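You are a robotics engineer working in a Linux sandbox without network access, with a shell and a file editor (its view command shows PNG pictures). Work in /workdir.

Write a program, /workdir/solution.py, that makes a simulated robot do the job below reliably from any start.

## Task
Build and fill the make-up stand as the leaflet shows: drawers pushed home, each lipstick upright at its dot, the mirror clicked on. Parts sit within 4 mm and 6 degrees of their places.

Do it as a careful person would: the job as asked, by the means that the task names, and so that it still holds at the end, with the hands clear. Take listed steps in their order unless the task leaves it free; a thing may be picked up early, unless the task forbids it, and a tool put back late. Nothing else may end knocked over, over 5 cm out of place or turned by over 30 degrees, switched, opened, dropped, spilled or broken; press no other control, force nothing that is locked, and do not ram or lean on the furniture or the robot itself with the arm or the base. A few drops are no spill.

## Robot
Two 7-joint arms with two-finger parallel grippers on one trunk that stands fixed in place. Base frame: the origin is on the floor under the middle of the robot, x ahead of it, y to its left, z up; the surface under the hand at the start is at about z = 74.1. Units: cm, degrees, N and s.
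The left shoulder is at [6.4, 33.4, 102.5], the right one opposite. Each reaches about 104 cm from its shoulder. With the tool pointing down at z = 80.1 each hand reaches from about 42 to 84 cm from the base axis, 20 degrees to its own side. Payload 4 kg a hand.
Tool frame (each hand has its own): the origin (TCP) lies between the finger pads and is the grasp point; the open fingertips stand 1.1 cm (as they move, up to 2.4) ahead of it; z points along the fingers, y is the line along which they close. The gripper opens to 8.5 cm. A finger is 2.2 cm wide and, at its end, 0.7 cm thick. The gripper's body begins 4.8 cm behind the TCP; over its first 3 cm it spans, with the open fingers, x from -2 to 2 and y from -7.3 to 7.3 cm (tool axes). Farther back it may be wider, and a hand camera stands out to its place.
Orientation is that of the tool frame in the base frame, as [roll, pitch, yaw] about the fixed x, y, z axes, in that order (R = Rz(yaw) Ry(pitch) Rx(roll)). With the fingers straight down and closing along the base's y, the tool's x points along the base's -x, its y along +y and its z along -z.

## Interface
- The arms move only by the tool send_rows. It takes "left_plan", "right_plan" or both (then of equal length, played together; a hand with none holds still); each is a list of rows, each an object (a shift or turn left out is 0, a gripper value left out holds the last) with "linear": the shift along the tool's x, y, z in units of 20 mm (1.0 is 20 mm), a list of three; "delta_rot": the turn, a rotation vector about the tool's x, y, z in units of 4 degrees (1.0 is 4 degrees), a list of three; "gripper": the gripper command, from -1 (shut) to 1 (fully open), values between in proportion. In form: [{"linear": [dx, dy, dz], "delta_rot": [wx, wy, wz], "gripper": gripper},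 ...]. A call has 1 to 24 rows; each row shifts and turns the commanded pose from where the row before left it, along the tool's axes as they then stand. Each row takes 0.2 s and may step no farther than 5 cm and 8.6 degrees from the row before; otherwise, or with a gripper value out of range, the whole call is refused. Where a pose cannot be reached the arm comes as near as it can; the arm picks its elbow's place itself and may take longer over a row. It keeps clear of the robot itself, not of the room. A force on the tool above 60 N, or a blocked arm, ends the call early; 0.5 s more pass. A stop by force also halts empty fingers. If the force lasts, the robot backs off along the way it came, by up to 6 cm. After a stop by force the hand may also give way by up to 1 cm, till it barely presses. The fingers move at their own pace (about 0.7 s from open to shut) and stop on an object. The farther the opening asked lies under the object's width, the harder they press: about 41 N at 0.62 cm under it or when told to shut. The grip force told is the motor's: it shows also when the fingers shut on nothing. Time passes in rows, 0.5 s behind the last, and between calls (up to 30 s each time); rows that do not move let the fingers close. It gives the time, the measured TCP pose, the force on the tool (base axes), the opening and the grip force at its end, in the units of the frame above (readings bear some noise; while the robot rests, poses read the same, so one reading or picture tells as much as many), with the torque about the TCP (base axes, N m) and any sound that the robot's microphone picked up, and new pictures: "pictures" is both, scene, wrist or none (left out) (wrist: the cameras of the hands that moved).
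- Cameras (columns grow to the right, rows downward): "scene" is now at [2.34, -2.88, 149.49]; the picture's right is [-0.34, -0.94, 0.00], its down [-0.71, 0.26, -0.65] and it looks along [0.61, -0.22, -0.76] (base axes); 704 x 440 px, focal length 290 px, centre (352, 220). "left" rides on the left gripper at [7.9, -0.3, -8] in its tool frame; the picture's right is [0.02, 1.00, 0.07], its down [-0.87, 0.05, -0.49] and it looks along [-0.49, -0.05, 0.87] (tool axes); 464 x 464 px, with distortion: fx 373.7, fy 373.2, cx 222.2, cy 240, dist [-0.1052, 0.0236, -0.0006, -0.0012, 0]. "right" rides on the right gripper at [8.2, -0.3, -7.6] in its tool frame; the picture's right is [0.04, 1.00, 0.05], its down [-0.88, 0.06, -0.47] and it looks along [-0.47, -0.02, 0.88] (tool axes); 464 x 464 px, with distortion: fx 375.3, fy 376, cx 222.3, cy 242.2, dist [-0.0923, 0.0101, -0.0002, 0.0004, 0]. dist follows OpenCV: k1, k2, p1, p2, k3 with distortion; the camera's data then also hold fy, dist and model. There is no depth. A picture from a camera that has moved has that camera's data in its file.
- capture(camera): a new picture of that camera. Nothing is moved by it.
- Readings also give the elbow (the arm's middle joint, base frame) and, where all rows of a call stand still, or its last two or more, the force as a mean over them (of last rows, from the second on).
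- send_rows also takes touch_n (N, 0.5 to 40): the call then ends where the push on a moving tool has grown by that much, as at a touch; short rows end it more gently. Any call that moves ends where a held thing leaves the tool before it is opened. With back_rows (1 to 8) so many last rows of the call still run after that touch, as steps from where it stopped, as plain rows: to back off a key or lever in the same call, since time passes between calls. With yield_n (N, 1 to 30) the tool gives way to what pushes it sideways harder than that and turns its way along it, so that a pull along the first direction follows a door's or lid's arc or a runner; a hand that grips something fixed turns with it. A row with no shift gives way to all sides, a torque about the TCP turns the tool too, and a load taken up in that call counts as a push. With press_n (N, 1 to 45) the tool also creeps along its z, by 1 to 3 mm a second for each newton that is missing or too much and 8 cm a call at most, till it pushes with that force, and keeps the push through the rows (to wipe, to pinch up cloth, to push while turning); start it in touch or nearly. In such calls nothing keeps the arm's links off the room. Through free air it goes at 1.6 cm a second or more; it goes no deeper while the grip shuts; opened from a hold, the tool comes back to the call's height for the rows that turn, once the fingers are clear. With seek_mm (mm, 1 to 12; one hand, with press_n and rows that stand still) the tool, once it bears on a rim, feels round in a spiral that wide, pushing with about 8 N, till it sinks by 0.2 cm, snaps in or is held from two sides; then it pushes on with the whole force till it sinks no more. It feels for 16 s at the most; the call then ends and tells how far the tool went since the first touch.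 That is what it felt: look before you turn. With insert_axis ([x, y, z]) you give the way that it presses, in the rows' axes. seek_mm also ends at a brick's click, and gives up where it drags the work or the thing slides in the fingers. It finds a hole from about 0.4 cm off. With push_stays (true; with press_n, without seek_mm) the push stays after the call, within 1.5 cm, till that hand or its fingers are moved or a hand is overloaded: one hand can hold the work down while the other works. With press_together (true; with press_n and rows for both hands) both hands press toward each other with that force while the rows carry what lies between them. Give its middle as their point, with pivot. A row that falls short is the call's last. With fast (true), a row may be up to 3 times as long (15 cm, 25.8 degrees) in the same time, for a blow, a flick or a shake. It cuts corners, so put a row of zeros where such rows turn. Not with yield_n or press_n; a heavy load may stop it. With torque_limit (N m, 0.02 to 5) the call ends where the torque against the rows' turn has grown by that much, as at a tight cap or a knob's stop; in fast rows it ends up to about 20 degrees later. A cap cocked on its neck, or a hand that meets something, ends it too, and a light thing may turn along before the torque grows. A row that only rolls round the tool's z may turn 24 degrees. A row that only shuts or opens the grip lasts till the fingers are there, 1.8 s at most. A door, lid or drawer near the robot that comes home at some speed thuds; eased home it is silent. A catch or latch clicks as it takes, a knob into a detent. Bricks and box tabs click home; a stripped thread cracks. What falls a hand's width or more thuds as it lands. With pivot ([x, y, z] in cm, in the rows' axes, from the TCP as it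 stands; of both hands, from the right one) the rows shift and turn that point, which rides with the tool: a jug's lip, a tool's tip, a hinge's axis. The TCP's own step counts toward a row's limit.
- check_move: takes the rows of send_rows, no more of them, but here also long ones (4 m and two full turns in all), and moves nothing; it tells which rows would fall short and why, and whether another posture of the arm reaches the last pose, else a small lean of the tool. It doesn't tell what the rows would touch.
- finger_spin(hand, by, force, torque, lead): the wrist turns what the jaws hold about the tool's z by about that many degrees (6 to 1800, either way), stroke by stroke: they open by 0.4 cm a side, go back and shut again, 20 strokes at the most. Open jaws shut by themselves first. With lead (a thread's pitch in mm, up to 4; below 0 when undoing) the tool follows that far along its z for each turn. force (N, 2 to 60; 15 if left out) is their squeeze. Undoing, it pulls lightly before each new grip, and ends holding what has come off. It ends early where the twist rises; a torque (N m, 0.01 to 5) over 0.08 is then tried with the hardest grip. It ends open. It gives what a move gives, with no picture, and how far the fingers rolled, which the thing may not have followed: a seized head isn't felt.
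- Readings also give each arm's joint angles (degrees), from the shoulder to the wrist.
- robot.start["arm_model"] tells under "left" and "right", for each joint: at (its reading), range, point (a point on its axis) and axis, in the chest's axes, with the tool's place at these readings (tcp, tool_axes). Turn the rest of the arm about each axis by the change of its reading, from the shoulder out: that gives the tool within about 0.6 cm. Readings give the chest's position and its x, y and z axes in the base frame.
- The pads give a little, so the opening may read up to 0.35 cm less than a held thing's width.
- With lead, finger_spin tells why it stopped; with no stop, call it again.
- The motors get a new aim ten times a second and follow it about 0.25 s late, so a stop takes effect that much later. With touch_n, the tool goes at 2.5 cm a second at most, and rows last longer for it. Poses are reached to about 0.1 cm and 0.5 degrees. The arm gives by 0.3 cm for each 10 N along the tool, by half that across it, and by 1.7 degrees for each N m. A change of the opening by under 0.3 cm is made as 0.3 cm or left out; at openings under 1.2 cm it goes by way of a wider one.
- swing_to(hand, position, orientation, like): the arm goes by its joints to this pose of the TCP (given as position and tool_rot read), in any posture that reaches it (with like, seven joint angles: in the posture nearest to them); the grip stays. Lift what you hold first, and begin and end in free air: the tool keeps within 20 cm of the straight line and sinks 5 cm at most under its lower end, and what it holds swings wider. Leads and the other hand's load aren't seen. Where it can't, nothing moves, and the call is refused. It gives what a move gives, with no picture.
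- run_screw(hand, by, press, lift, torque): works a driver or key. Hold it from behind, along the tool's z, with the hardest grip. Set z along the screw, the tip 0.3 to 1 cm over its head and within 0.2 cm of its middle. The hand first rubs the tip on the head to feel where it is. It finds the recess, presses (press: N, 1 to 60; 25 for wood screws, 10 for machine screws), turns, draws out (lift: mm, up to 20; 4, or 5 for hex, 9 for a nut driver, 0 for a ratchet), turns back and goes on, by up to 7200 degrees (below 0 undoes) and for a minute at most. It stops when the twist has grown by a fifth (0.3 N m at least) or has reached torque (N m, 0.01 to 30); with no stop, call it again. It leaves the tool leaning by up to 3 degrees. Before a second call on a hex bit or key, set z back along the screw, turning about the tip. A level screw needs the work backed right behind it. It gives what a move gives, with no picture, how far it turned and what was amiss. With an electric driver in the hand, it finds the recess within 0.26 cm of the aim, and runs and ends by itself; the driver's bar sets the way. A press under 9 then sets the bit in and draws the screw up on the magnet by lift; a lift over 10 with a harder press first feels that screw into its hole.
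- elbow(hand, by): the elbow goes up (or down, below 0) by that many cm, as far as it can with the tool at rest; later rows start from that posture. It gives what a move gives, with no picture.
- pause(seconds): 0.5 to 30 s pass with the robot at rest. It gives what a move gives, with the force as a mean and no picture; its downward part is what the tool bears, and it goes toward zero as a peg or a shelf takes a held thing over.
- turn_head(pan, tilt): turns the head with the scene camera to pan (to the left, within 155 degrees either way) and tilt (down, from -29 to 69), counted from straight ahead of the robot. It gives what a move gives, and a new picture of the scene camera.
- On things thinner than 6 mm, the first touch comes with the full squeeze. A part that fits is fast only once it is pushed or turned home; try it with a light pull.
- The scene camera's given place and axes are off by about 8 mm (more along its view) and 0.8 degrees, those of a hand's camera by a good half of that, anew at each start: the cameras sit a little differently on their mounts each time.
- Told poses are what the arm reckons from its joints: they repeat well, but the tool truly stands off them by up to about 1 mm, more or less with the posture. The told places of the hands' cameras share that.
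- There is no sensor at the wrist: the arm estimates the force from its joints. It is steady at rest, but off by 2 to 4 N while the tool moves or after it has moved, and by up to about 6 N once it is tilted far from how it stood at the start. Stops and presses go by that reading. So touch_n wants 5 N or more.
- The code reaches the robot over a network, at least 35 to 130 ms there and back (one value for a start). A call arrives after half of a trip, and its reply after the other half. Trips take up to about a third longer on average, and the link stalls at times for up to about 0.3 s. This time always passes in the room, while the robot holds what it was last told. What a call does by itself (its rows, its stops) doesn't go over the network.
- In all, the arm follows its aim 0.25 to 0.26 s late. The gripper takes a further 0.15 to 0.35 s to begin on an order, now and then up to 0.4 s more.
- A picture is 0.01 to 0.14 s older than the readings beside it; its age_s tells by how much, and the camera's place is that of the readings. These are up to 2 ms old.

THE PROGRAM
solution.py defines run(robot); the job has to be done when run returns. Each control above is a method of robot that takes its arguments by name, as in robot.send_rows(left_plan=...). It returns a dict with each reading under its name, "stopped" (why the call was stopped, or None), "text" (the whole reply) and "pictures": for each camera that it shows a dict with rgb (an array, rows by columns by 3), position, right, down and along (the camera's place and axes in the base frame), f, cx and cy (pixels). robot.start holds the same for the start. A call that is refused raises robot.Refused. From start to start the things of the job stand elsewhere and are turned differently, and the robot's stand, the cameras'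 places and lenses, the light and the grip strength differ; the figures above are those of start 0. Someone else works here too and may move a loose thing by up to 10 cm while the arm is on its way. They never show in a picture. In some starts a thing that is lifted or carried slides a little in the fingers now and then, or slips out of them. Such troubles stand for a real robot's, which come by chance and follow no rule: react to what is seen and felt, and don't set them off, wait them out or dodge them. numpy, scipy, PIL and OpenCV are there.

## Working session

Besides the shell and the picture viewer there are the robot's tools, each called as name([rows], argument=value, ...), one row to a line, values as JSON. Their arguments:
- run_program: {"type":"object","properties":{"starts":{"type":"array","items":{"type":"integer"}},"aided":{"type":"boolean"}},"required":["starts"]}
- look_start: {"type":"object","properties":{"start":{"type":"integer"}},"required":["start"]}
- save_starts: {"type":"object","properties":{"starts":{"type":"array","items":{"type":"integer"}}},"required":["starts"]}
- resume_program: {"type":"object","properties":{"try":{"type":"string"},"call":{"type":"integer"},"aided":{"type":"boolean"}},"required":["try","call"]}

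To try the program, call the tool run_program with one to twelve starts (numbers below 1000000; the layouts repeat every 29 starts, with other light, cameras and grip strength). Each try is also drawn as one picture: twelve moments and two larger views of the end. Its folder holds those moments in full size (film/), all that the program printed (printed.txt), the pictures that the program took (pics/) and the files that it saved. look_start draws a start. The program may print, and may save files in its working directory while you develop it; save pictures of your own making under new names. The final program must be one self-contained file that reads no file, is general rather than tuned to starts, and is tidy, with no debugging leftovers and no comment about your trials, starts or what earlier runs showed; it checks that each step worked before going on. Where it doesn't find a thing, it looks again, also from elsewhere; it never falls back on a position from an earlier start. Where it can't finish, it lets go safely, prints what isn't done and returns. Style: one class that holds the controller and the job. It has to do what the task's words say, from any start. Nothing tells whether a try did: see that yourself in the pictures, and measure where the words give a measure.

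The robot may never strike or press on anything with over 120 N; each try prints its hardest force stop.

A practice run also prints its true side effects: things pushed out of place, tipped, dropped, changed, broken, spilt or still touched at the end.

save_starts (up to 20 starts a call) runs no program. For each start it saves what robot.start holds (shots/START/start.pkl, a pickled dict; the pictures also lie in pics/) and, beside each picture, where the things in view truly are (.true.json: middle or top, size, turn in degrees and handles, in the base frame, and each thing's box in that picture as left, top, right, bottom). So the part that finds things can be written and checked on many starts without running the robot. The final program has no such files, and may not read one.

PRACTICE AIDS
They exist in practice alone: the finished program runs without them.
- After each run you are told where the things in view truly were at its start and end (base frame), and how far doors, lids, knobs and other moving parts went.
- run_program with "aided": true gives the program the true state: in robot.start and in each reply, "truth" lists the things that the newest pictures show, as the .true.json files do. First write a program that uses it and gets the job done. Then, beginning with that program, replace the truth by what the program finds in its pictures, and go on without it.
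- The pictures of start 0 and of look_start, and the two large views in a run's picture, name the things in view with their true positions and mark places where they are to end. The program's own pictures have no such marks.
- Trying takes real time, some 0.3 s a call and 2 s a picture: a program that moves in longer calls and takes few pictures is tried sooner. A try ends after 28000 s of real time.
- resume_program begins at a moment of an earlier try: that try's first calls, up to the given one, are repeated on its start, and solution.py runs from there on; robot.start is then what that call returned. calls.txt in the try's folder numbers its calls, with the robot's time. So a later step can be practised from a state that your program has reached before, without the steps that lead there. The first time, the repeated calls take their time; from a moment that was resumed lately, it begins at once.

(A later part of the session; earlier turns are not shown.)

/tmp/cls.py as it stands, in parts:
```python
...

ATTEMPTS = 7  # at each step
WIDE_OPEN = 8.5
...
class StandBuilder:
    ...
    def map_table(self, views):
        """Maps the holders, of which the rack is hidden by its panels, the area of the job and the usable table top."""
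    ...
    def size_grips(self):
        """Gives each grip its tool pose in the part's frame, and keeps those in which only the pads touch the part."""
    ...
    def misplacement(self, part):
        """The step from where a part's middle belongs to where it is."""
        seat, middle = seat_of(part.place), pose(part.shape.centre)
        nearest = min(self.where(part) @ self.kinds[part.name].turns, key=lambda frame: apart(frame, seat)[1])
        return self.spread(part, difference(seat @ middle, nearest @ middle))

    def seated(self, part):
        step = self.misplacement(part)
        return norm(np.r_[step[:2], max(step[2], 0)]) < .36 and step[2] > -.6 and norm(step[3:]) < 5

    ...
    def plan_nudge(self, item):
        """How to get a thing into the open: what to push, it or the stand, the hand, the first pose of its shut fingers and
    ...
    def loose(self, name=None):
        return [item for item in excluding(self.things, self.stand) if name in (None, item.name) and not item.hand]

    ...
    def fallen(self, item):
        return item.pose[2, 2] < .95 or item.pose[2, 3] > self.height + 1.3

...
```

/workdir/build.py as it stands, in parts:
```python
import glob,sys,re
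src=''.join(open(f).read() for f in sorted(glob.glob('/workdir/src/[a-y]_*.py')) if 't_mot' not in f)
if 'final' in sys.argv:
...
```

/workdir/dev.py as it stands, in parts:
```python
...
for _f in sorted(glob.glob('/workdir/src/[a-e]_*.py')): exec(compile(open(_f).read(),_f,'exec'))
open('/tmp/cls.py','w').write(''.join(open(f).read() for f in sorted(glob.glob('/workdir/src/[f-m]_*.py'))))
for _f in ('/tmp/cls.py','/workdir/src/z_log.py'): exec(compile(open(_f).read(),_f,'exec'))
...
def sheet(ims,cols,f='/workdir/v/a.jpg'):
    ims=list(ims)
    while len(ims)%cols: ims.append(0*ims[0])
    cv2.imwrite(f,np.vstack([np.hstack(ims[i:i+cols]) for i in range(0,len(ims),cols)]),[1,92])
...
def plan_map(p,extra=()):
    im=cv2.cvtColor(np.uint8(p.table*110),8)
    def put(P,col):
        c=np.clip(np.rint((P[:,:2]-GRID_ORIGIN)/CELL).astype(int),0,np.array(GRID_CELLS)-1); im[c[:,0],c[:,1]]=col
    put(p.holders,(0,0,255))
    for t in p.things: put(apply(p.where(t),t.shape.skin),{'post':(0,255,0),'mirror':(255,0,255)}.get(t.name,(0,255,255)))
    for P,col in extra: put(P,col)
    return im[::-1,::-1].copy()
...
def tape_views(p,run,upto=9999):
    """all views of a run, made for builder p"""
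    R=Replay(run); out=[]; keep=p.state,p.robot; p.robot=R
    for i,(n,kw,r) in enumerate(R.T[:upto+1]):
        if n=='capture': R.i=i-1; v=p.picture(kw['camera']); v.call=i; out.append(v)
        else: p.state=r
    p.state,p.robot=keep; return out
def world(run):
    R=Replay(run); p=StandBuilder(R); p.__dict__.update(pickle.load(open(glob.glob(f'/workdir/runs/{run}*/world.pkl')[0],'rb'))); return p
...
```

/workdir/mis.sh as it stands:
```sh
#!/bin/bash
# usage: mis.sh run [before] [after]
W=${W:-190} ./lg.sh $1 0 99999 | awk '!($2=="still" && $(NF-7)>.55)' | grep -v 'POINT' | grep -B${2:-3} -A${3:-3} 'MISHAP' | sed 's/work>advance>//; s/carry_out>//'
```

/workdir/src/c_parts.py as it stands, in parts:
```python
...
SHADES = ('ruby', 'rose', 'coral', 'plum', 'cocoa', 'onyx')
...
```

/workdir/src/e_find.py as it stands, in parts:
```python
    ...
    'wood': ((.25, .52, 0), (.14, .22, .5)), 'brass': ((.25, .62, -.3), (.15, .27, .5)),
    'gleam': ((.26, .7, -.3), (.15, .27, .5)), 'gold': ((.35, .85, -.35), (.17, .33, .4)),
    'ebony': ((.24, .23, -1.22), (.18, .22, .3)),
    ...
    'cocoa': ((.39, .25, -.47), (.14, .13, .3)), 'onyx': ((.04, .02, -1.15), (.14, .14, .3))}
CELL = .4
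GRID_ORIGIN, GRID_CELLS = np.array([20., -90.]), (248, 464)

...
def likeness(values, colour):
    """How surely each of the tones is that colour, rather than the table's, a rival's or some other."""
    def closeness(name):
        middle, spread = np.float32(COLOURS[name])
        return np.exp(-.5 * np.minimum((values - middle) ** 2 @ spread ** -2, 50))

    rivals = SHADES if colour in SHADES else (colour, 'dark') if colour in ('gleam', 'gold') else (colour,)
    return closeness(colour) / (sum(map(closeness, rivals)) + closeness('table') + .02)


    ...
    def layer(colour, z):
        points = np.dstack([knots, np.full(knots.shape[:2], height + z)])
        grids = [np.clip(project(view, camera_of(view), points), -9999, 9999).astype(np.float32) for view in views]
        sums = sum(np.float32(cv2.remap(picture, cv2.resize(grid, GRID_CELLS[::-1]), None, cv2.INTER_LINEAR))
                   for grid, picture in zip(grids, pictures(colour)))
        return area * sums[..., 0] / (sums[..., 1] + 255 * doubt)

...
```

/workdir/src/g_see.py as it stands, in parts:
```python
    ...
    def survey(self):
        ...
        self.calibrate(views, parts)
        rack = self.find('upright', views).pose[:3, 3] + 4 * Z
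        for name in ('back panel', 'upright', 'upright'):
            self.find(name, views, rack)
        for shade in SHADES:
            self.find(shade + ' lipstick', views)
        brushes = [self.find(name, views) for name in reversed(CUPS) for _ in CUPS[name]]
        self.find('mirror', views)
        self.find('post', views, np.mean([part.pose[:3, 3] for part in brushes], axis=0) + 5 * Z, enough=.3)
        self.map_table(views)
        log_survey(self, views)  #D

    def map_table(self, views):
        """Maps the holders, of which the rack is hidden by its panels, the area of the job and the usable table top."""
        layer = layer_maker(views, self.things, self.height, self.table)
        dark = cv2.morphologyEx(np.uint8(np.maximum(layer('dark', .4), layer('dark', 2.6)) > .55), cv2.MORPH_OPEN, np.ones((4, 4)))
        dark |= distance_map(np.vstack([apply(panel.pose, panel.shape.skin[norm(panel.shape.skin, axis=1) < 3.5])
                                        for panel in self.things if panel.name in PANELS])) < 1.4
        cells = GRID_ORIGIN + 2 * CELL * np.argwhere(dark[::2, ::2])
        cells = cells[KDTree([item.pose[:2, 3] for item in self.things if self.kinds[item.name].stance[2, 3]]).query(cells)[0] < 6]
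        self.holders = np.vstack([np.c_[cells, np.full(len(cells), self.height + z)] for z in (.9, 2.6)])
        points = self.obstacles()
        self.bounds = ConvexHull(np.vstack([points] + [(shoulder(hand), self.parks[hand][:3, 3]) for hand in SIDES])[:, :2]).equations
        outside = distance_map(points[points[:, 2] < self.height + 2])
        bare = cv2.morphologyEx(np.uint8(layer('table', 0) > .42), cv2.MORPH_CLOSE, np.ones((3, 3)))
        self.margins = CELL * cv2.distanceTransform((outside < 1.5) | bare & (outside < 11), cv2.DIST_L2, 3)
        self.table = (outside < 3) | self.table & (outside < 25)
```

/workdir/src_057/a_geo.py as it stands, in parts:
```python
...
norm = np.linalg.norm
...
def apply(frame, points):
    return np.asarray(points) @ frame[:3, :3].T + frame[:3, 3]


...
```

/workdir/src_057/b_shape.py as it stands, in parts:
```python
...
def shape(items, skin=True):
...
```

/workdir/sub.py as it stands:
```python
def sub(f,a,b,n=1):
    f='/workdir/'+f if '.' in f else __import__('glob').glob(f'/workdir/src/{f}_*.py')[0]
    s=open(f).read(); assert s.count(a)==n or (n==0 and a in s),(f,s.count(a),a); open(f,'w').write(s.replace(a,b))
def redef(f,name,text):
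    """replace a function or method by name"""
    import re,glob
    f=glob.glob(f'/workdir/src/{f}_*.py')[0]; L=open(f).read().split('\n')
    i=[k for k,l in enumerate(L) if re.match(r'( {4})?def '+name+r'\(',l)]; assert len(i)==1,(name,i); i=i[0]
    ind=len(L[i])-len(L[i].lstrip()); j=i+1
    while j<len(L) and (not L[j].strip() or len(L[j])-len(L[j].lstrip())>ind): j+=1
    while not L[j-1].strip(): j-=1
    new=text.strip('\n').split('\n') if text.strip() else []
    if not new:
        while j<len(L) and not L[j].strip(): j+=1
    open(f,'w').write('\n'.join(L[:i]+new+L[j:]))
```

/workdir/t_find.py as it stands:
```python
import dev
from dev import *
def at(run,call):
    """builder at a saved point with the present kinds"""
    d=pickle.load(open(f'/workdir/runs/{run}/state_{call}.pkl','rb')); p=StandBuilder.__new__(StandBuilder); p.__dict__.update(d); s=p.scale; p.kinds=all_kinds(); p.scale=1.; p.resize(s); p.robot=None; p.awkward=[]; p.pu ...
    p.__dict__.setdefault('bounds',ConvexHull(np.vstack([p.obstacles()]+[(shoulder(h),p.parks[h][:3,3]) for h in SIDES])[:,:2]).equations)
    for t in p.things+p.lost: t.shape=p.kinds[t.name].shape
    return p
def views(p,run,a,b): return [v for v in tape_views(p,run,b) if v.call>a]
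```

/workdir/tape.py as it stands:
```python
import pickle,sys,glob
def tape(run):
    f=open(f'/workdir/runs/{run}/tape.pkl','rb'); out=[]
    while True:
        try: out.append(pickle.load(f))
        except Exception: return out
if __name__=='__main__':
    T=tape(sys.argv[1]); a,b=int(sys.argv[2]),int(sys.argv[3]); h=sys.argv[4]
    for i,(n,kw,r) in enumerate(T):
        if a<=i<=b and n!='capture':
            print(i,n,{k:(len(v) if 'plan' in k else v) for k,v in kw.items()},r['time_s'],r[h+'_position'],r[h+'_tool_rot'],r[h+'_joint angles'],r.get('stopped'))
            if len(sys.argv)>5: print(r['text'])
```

View /workdir/v/a.jpg

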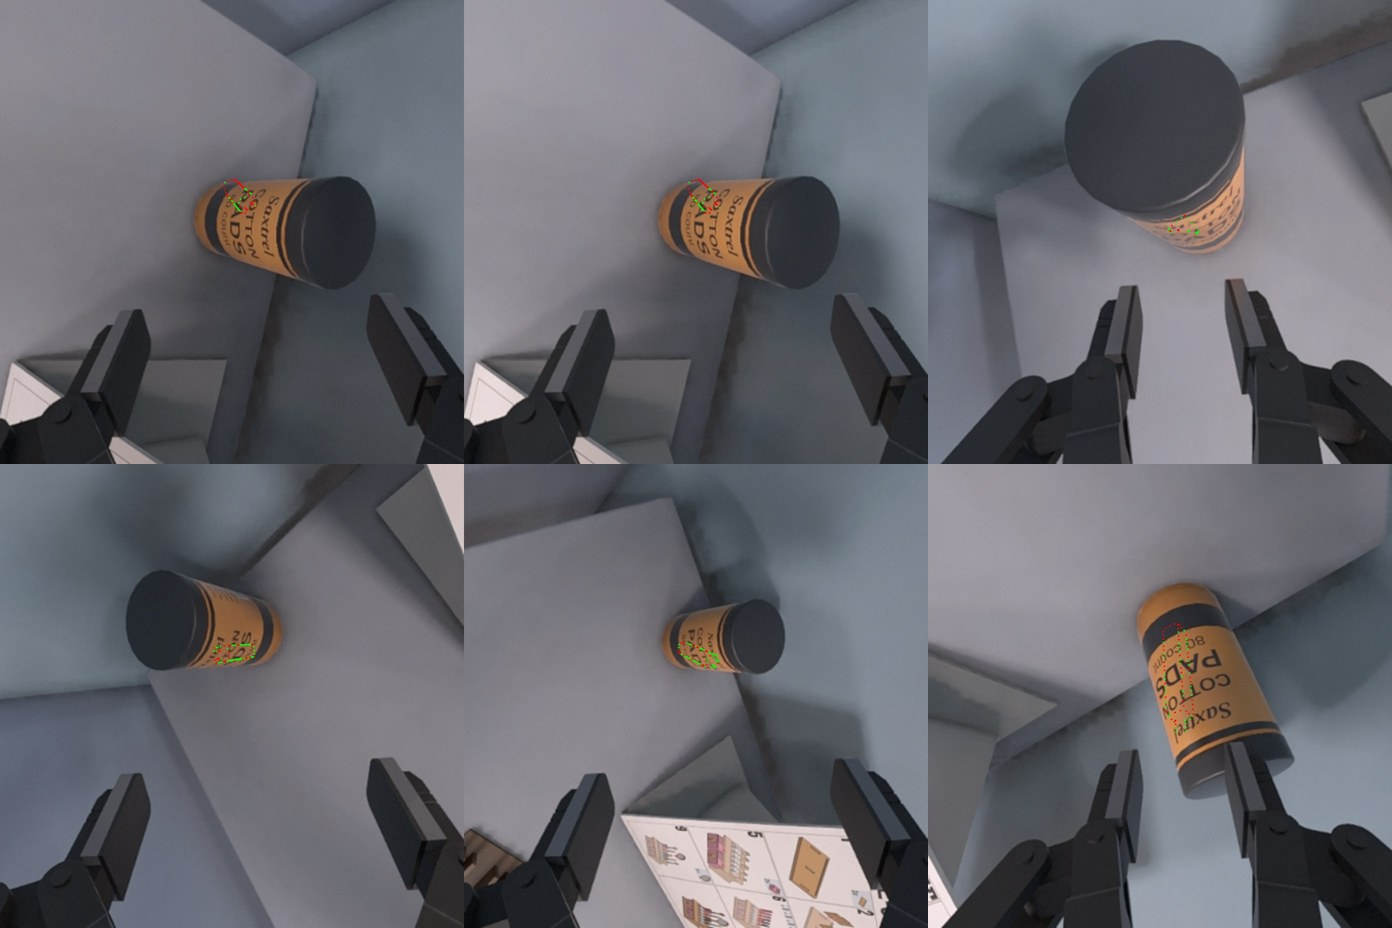

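```bash
cd /workdir && cat > e20.py <<'EOF'
from sub import *
sub('e', """'gold': ((.35, .85, -.35), (.17, .33, .4)),""", """'gold': ((.35, .9, -.35), (.2, .42, .5)),""")
sub('e', """    rivals = SHADES if colour in SHADES else (colour, 'dark') if colour in ('gleam', 'gold') else (colour,)
    return closeness(colour) / (sum(map(closeness, rivals)) + closeness('table') + .02)
""", """    rivals = {colour: 1, 'table': 1, **RIVALS.get(colour, {})}
    return closeness(colour) / (sum(weight * closeness(name) for name, weight in rivals.items()) + .02)
""")
sub('e', """CELL = .4
""", """RIVALS = {'gleam': {'dark': 1}, 'gold': {'dark': .3}, **dict.fromkeys(SHADES, dict.fromkeys(SHADES, 1))}  # with their weights
CELL = .4
""")
sub('g', "+ 5 * Z, enough=.3)", "+ 5 * Z, enough=.35)")
sub('g', """        self.table = (outside < 3) | self.table & (outside < 25)
""", """        foreign = cv2.morphologyEx(np.uint8(layer('table', 0) < .2), cv2.MORPH_OPEN, np.ones((7, 7)))
        self.table = (outside < 3) | (cv2.dilate(foreign, np.ones((5, 5))) == 0) & self.table & (outside < 25)
""")
sub('g', """the area of the job and the usable table top.\"\"\"""", """the area of the job, the usable table top,
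        and the part of it where lost things are sought, which leaves out other people's.\"\"\"""")
EOF
python e20.py; cat > t_area.py <<'EOF'
from t_find import *
ims=[]
for run in sys.argv[1:]:
    p=world(run); V=tape_views(p,run,50); old=p.table.copy(); p.map_table(V)
    im=plan_map(p); im[(old[::-1,::-1]>0)&(p.table[::-1,::-1]==0)]=(160,60,0); ims.append(im)
sheet(ims,3)
EOF
python t_area.py 061_start144 061_start134 061_start135 061_start136 061_start138 060_start154 060_start141 061_start145 061_start147
```

```text
(no output)
```

View /workdir/v/a.jpg

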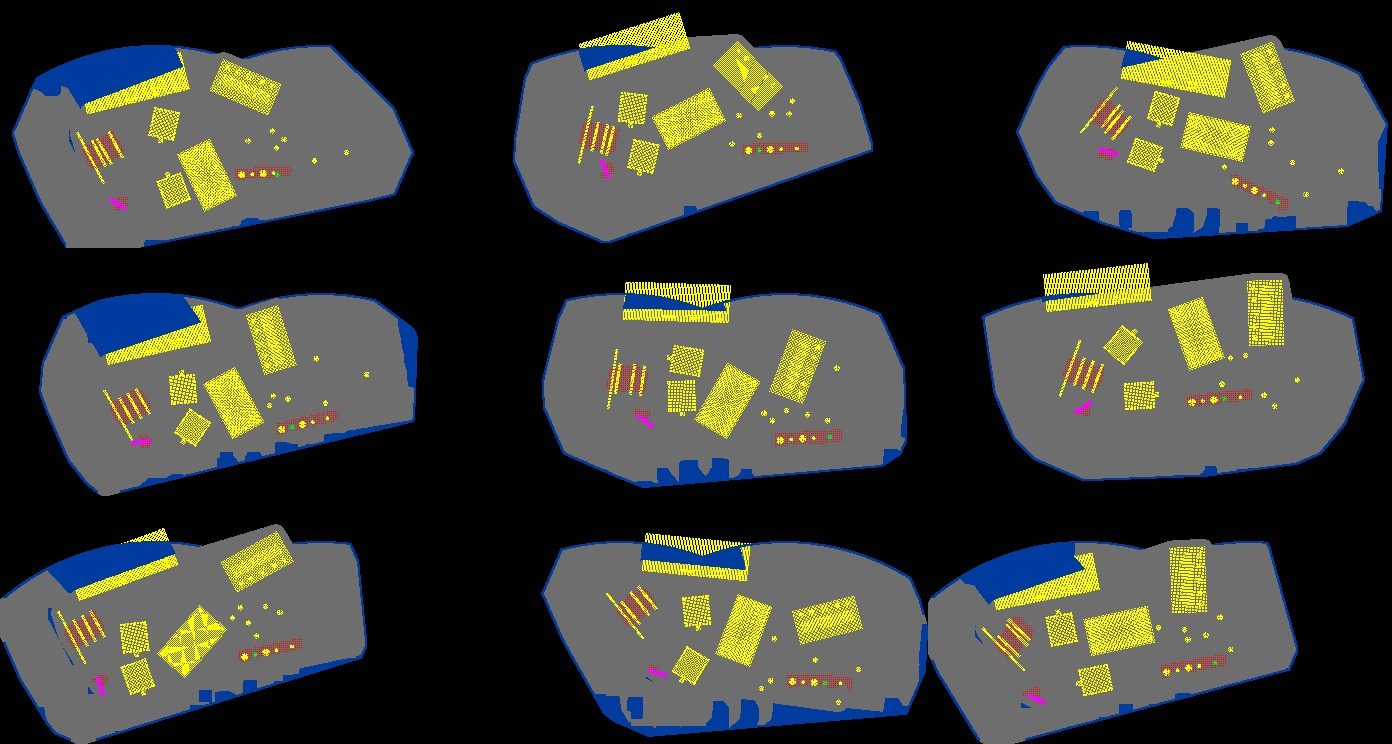

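```bash
cd /workdir && cat > e21.py <<'EOF'
from sub import *
sub('g', """        foreign = cv2.morphologyEx(np.uint8(layer('table', 0) < .2), cv2.MORPH_OPEN, np.ones((7, 7)))
""", """        foreign = cv2.morphologyEx(np.uint8(layer('table', 0) < .2), cv2.MORPH_OPEN, np.ones((7, 7))) & (outside > 10)
""")
EOF
python e21.py; python build.py; for r in 134 135 136 138 139; do echo == $r; ./mis.sh 061_start$r 7 4 | cut -c1-200; done
```

```text
2586 lines
== 134
254 measure drawer 0.77 [-0.01 0 0 0.08 -0.03 0.03] deck 0.76 [-0.03 0 0.02 -0.09 0.02 -0.07] [-0.02 0.01 0.02 0.01 0 0.03]
261 measure drawer 0.75 [-0.01 -0.01 -0.01 0.01 -0.05 0.06] deck 0.75 [-0.01 0.02 0.01 -0.05 0.02 0.04] [-0.02 0.01 0.01 0.02 -0.01 0.02]
262 slid [-0.06 -2.9 0.24 -0.76 -0.25 -0.24]
269 measure drawer 0.81 [0.09 -0.13 0.16 2.4 -1.17 0.63] deck 0.75 [0.1 0 -0.08 0.03 -0.01 0.03] [0.08 0 0.01 0.04 0.08 0.02]
269 PLACED drawer [-0.1 -3.17 0.11 1.11 -1.3 0.37]
278 SECOND LOOK 10.60
283 measure drawer 0.46 [0 0.09 0.2 -2.41 0.97 -1.2] deck 0.76 [-0.01 -0.01 -0.02 0.07 -0.09 0.01] [0.05 0 0.02 0.07 0.12 0.08] [-0.01 0.01 -0.01 -0.01 -0.1 0.08]
283 MISHAP the drawer is not in its place push_home>look_over
319 measure deck 0.80 [-0.06 0.04 0.06 0.08 0.01 0.02] [0.02 -0.01 -0.02 0.06 0.07 0.07] [-0.02 -0.05 -0.01 0.06 -0.04 -0.06] [-0.03 -0.04 0 0.06 -0.05 -0.04]
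319 still drawer 0.55 57.15 [-0.09 -0.05 -0.05 0.36 -0.32 0.7]
326 measure drawer 0.67 [-0.02 -0.11 -0.01 1.59 -0.24 0.78] [0 0 0 0 0 0]
326 CHOSEN drawer left [-2.4 -5.8 4] 0 2.92 2.80 left [-2.4 -5.8 4] 0 7.93 2.80 meet None cost 10.85
--
343 measure drawer 0.82 [0.03 0 -0.07 -0.05 0 0.02] deck 0.88 [0.05 -0.02 -0.01 0.1 -0.02 -0.05] [0.04 -0.05 0.04 -0.01 0.03 0.09]
352 measure drawer 0.84 [0.02 -0.01 -0.05 -0.02 0.14 -0.03] deck 0.81 [-0.01 -0.04 0.01 0.02 -0.01 0.08] [0.03 -0.02 0.05 -0.01 0.03 0.04]
353 slid [0.11 -4.83 0.12 -0.55 -0.43 -0.33]
367 measure drawer 0.86 [-0.01 0.1 0 0.66 -0.36 0.08] deck 0.79 [0.01 0.13 0.01 0.06 0.01 -0.01] [0.09 0.06 0.03 -0.09 0.04 0.02]
367 PLACED drawer [-0.01 -4.88 0.01 -0.45 -0.3 -0.23]
378 measure drawer 0.70 [-0.06 0.02 0.28 0.67 -0.39 0.29] deck 0.74 [0.05 -0.03 -0.05 -0.02 -0.04 0.06] [0.06 0.07 0.05 -0.13 0.02 0.03]
378 PLACED drawer [-0.12 -0.08 0.33 0.69 -0.35 0.23]
378 MISHAP the drawer is not home push_home
414 measure deck 0.79 [-0.08 0.02 0.05 0.06 0.01 0] [0.01 -0.03 -0.04 0.08 0.07 0.06] [-0.04 -0.03 -0.03 0.05 -0.07 -0.04] [-0.04 -0.03 -0.02 0.05 -0.08 -0.05]
414 still drawer 0.55 57.47 [-0.04 0.13 -0.07 0.65 -0.22 0.1]
421 measure drawer 0.70 [0.01 0.07 0 0.05 -0.03 0.15] [0 0 0 0 -0.01 0]
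421 CHOSEN onyx lipstick right [0 0 5.3] 0 0.60 4.20 right [0 0 5.3] 0 0.10 4.20 meet None cost 0.70
425 measure onyx lipstick 0.78 [-0.04 -0.01 0.01 0.22 0.12 0]
441 measure onyx lipstick 0.75 [0.03 0 0.11 0.05 0.99 0] deck 0.76 [0.02 0 0 -0.03 -0.07 0] [0 0.05 0.01 -0.13 -0.05 0.06]
445 short onyx lipstick 0.17
454 measure onyx lipstick 0.76 [-0.06 -0.01 -0.1 -0.39 0.77 0] deck 0.76 [0 -0.01 -0.02 -0.04 -0.05 -0.01] [0.04 0.07 -0.02 -0.13 -0.03 0.04]
454 PLACED onyx lipstick [-0.03 0 0.07 0.8 -0.23 0]
454 CHOSEN plum lipstick right [0 0 5.3] 0 0.69 4.20 right [0 0 5.3] 0 0.10 4.20 meet None cost 0.79
459 measure plum lipstick 0.62 [-0.04 0.05 0.01 0.06 -0.09 0]
469 MISHAP stopped in row 7 (right hand): the held thing left the tool insert>poise>travel>cross>move>play
506 measure deck 0.78 [0.04 0.03 0.02 0.07 -0.01 0.01] [0.03 0.03 0.05 -0.09 -0.07 0.05] [0.03 -0.02 -0.03 -0.01 0.01 0.01] [0.02 0.01 0.02 -0.06 0.06 0]
516 measure plum lipstick 0.35 [0.06 -0.01 -0.03 0.16 -1.74 0] [0.01 0.04 0 -0.04 0.01 0] [-0.01 0.04 0.02 -0.05 -0.01 -0.01]
516 likeliest plum lipstick 0.56 1 [65.1 -13.52 74.89]
516 REFOUND plum lipstick [65.1 -13.52 74.92 90 0 42]
== 135
75 measure upright 0.68 [-0.04 -0.01 0 -0.31 0.08 -0.13] base 0.87 [0 -0.01 -0.01 0 -0.01 -0.01] [0.03 0.01 -0.05 0.04 -0.01 0.02]
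75 PLACED upright [0.03 0.03 0.03 0.27 -0.24 -0.24]
75 jobs [14, 14, 10, 24, 10, 26, 10, 26, 28, 16, 14, 14, 16, 28, 16, 16, 17, 17, 8, 14]
75 stand 313 stay 79.26 best 112.31 41.12 [64.26 -19.66 73.83 0 0 -103.3] [55.26 -7.66 73.83 0 0 -148.3]
75 ASIDE drawer [66.84 -55.6 73.83 0 0 -64.3]
82 ELBOW right [50 55 38 60 -31 74 -36] [35 52 0 59 0 69 -54]
103 measure drawer 0.20 [-0.01 -0.01 -0.01 -0.02 -0.03 -0.02] [-0.02 0.01 -0.01 -0.01 -0.03 -0.02] [0.01 0.01 -0.08 0 -0.03 0] [-0.02 0 -0.01 0.02 -0.02 0.01]
103 MISHAP the drawer is not where it was approach
133 ELBOW left [97 42 38 99 44 24 -25] [73 38 0 98 75 43 -45]
141 measure base 0.78 [-0.05 0.05 -0.1 0.06 0.01 -0.11] [0.01 -0.05 0.01 0.08 0 0.02] [-0.01 0.04 0 -0.07 0.02 0.02] [0.09 0 -0.03 0.01 0.13 0.03]
141 still drawer 0.10 988.58 [-0.65 0.65 0.03 -0.73 -1.18 2.11]
149 measure drawer 0.08 [-0.08 0.63 0.04 0.14 -0.33 -0.58] [0.02 0.01 0.01 -0.02 0.04 0]
== 136
304 measure drawer 0.72 [-0.01 0.05 0.04 0.78 -0.1 0.25] deck 0.71 [-0.11 -0.01 0.01 -0.11 0 0.16] [-0.05 -0.07 -0.05 0.12 -0.05 -0.01]
314 measure drawer 0.74 [0.01 0 -0.04 0.06 0.12 0.02] deck 0.64 [0.03 -0.09 0.01 -0.03 0.04 -0.11] [-0.04 -0.04 0.01 0.09 -0.07 0.03]
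315 slid [0.03 -4.62 0.09 -0.56 -0.22 0.01]
326 measure drawer 0.90 [0.08 0.14 0.09 1.7 -0.42 -0.03] deck 0.78 [0.05 0.05 0 0.07 0.01 0.07] [0.07 0.01 0 -0.01 0.02 -0.01]
326 PLACED drawer [0.03 -4.55 -0.04 0.16 -0.14 -0.08]
340 measure drawer 0.62 [-0.12 -0.12 0.3 0.01 -0.37 0.6] deck 0.75 [0.03 -0.05 -0.02 0.04 -0.01 0.03] [0.02 0.03 0.07 0.01 0.01 -0.01]
340 PLACED drawer [-0.16 -0.09 0.33 -0.03 -0.36 0.57]
340 MISHAP the drawer is not home push_home
375 measure deck 0.74 [0 -0.01 0.05 -0.06 0.01 0] [-0.06 0 -0.05 -0.04 0 0] [0.04 0.02 0.01 0.02 0.03 0.08] [-0.01 0 0.06 -0.02 -0.01 -0.06]
383 measure drawer 0.65 [0.26 0.14 0 0.03 0.02 -0.87] [0.01 -0.01 0 0.02 0.02 0]
391 measure drawer 0.66 [-0.03 0.04 0 0.54 -0.27 0.9] [0 0 0 0.01 0 0]
391 CHOSEN plum lipstick right [0 0 5.3] 0 0.12 4.20 right [0 0 5.3] 0 0.17 4.20 meet None cost 0.29
== 138
150 measure upright 0.70 [0 0.03 -0.02 -0.19 0 0.02] base 0.84 [-0.04 -0.06 0 0.01 0 -0.12] [0.02 0 0.01 -0.01 0.06 -0.02]
154 short upright 0.05
156 measure upright 0.68 [0 0.04 -0.03 0.05 -0.02 0.01] base 0.77 [0.01 0.02 0 0 -0.02 0.09] [0.03 -0.01 -0.01 0.01 0.04 -0.04]
160 measure upright 0.67 [0.02 -0.04 0.08 -0.01 -0.3 0.11] base 0.80 [-0.01 -0.01 0 -0.04 0.02 -0.03] [0.02 0.01 -0.01 0.01 0.04 -0.05]
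160 PLACED upright [0.02 0.02 -0.04 0.1 0.03 -0.31]
160 CHOSEN upright left [0 0 5.2] 0 12.40 1.10 left [0 0 5.2] 0 0.43 3.20 meet None cost 12.83
165 measure upright 0.81 [0.23 -0.03 0.01 0 0.2 1.83]
171 MISHAP the fingers met something on their way to the upright fetch>grasp
214 measure base 0.75 [0.05 -0.02 -0.06 -0.1 0.02 -0.06] [-0.04 0 0.07 -0.04 -0.02 0] [0.05 -0.02 -0.06 0.08 -0.1 -0.04] [0.06 0 -0.06 0.08 -0.04 -0.01]
214 CHOSEN upright left [0 0 7.7] 0 21.33 1.30 left [0 0 7.7] 0 15.28 3.20 meet None cost 36.62
219 measure upright 0.84 [-0.04 -0.02 0 0.03 0.29 0.3]
236 measure upright 0.70 [0 0.11 -0.01 0.06 -0.01 -0.06] base 0.74 [-0.08 -0.06 -0.01 -0.08 0.01 0.05] [0.05 -0.02 -0.04 0.09 0.05 0.01]
--
244 CHOSEN back panel left [-2.5 0 5.5] 0 1.64 3.00 left [-2.5 0 5.5] 0 2.67 3.00 meet None cost 4.31
249 measure back panel 0.87 [0 0 0 0.03 0.03 0]
258 measure back panel 0.88 [0.1 0 -0.15 0.1 0.08 0.02] base 0.72 [0.01 -0.02 -0.02 -0.05 0.02 0.03] [0.06 -0.05 -0.06 0.11 0.02 0.01]
263 short back panel 0.03
265 measure back panel 0.89 [0.13 0.04 -0.09 -0.19 -0.24 0.51] base 0.66 [0.01 0.02 0.01 0.03 -0.04 -0.1] [0.02 -0.02 -0.07 0.14 0.04 -0.03]
275 measure back panel 0.81 [0.03 -0.01 -0.02 5.44 0.14 0.03] base 0.72 [0.01 0.01 0 -0.04 -0.02 0] [0.03 -0.02 0.01 0.02 0.01 -0.01]
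275 PLACED back panel [-0.01 0.29 -0.09 -5.54 -0.01 0.01]
275 MISHAP the back panel does not sit right carry_out
308 measure base 0.68 [0.01 -0.05 -0.08 -0.16 -0.05 -0.02] [-0.02 0.05 -0.05 -0.04 -0.01 -0.13] [-0.03 -0.03 -0.03 0.04 -0.07 -0.01] [-0.02 -0.03 -0.03 0.04 -0.07 0]
308 CHOSEN back panel right [-5 0 4.4] -10 1.35 3.00 right [-5 0 4.4] -10 1.28 3.00 meet None cost 2.63
316 measure back panel 0.84 [0 0.02 0.01 0.18 -0.01 0.01]
328 ELBOW left [-17 70 -44 45 -14 86 -6] [-4 64 0 46 -51 96 9]
== 139
138 measure upright 0.60 [-0.01 0.08 -0.06 -0.06 0.08 0.04] base 0.77 [-0.03 0.02 -0.02 -0.01 0.07 -0.08] [0.02 -0.07 -0.07 0.04 0.02 0.03]
143 short upright 0.12
145 measure upright 0.79 [0 0.07 -0.1 0.18 -0.09 0] base 0.83 [-0.05 0.01 0.03 0.03 -0.05 -0.02] [0.03 -0.04 -0.08 0.09 -0.01 0.05]
149 measure upright 0.79 [0 0 -0.02 0.03 1.79 0.02] base 0.80 [0.05 0 -0.01 0.02 0.02 -0.02] [0.04 -0.04 -0.05 0.08 -0.02 0.08]
149 PLACED upright [0.03 -0.01 -0.05 0.44 0 0.03]
149 CHOSEN upright left [0 0 5.2] -10 9.91 1.30 left [0 0 5.2] -10 0.49 3.10 meet None cost 10.40
154 measure upright 0.79 [-0.57 -0.15 0.01 0.09 -0.03 2.87]
157 MISHAP the fingers met something on their way to the upright fetch>grasp
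198 measure base 0.80 [-0.12 0 -0.04 -0.05 -0.18 0.02] [-0.04 0.03 0.01 -0.1 -0.05 0.02] [0.06 -0.02 -0.11 0 0.11 0.05] [-0.04 0 -0.05 -0.07 -0.12 -0.02]
198 still back panel 0.36 423.57 [-0.28 -0.04 -0.06 -1.33 -1.25 2.27]
205 measure back panel 0.29 [-0.24 0.56 0.01 -1.9 0.09 -3.45] [-0.01 -0.04 -0.02 0.06 -0.02 -0.02]
211 likeliest back panel 0.56 5 [75.28 41.13 73.67]
--
562 measure coral lipstick 0.65 [0 0.06 -0.01 0.16 0.28 0]
573 measure coral lipstick 0.74 [-0.04 0 -0.06 0.03 -0.11 0] deck 0.73 [0.01 0.06 0.05 -0.04 -0.07 0.03] [0 0.02 0.01 -0.06 0.07 -0.06]
576 short coral lipstick 0.01
585 measure coral lipstick 0.71 [0 -0.02 -0.06 -0.56 -0.02 0] deck 0.70 [0.01 -0.03 -0.02 -0.02 0.03 -0.05] [-0.01 0.02 0.04 -0.05 0.09 0.03]
585 PLACED coral lipstick [-0.03 0.01 -0.02 -0.38 -0.07 0]
585 CHOSEN plum lipstick right [0 0 5.3] 10 0.56 4.10 right [0 0 5.3] 10 2.91 4.10 meet None cost 3.47
590 measure plum lipstick 0.73 [-0.01 -0.03 0 0.03 0.17 0]
599 MISHAP stopped in row 7 (right hand): the held thing left the tool insert>poise>travel>cross>move>play
635 measure deck 0.74 [0.03 -0.01 -0.06 0.02 -0.03 0.02] [-0.01 -0.03 -0.04 0 0 0.03] [-0.01 -0.03 -0.01 -0.02 0 -0.04] [0.03 -0.04 -0.04 0.02 0.08 -0.07]
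647 likeliest plum lipstick 0.53 19 [53.3 -12.74 74.33]
647 likeliest plum lipstick 0.31 59 [53.73 -12.49 74.45]
647 REFOUND plum lipstick [53.3 -12.74 74.33 90.8 0 -143]
```

```bash
cd /workdir && cat > e22.py <<'EOF'
from sub import *
sub('j', """        step = self.misplacement(part)
        return norm(np.r_[step[:2], max(step[2], 0)]) < .36 and""", """        step, headroom = self.misplacement(part), .3 * (part.name == 'drawer')
        return norm(np.r_[step[:2], max(step[2] - headroom, 0)]) < .36 and""")
sub('f', "ATTEMPTS = 7 ", "ATTEMPTS = 9 ")
EOF
python e22.py; python build.py; cp -r src src_062
mkdir -p /tmp/old && sed 's#/workdir/src/#/workdir/src_057/#g; s#/tmp/cls.py#/tmp/cls2.py#g' dev.py > /tmp/old/dev.py && cp t_find.py tape.py /tmp/old/ && cat > /tmp/old/t.py <<'EOF'
from t_find import *
import re
for f in sorted(glob.glob('/workdir/runs/045_start52/state_*.pkl')):
    c=int(re.findall(r'state_(\d+)',f)[0]); p=at('045_start52',c); p.size_grips()
    for part in [t for t in p.loose('upright') if p.fallen(t)]:
        r=p.plan_nudge(part); print('R',c,apply(part.pose,part.shape.centre).round(1),bool(r))
EOF
python /tmp/old/t.py | grep ^R; cp /tmp/old/t.py t_tmp.py; echo new; python t_tmp.py | grep ^R
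```

```text
2586 lines
R 234 [85.4 26.  76.2] False
R 271 [85.4 26.  76.2] False
R 312 [85.4 26.  76.1] False
new
R 234 [85.4 26.  76.2] False
R 271 [85.4 26.  76.2] False
R 312 [85.4 26.  76.1] False
```

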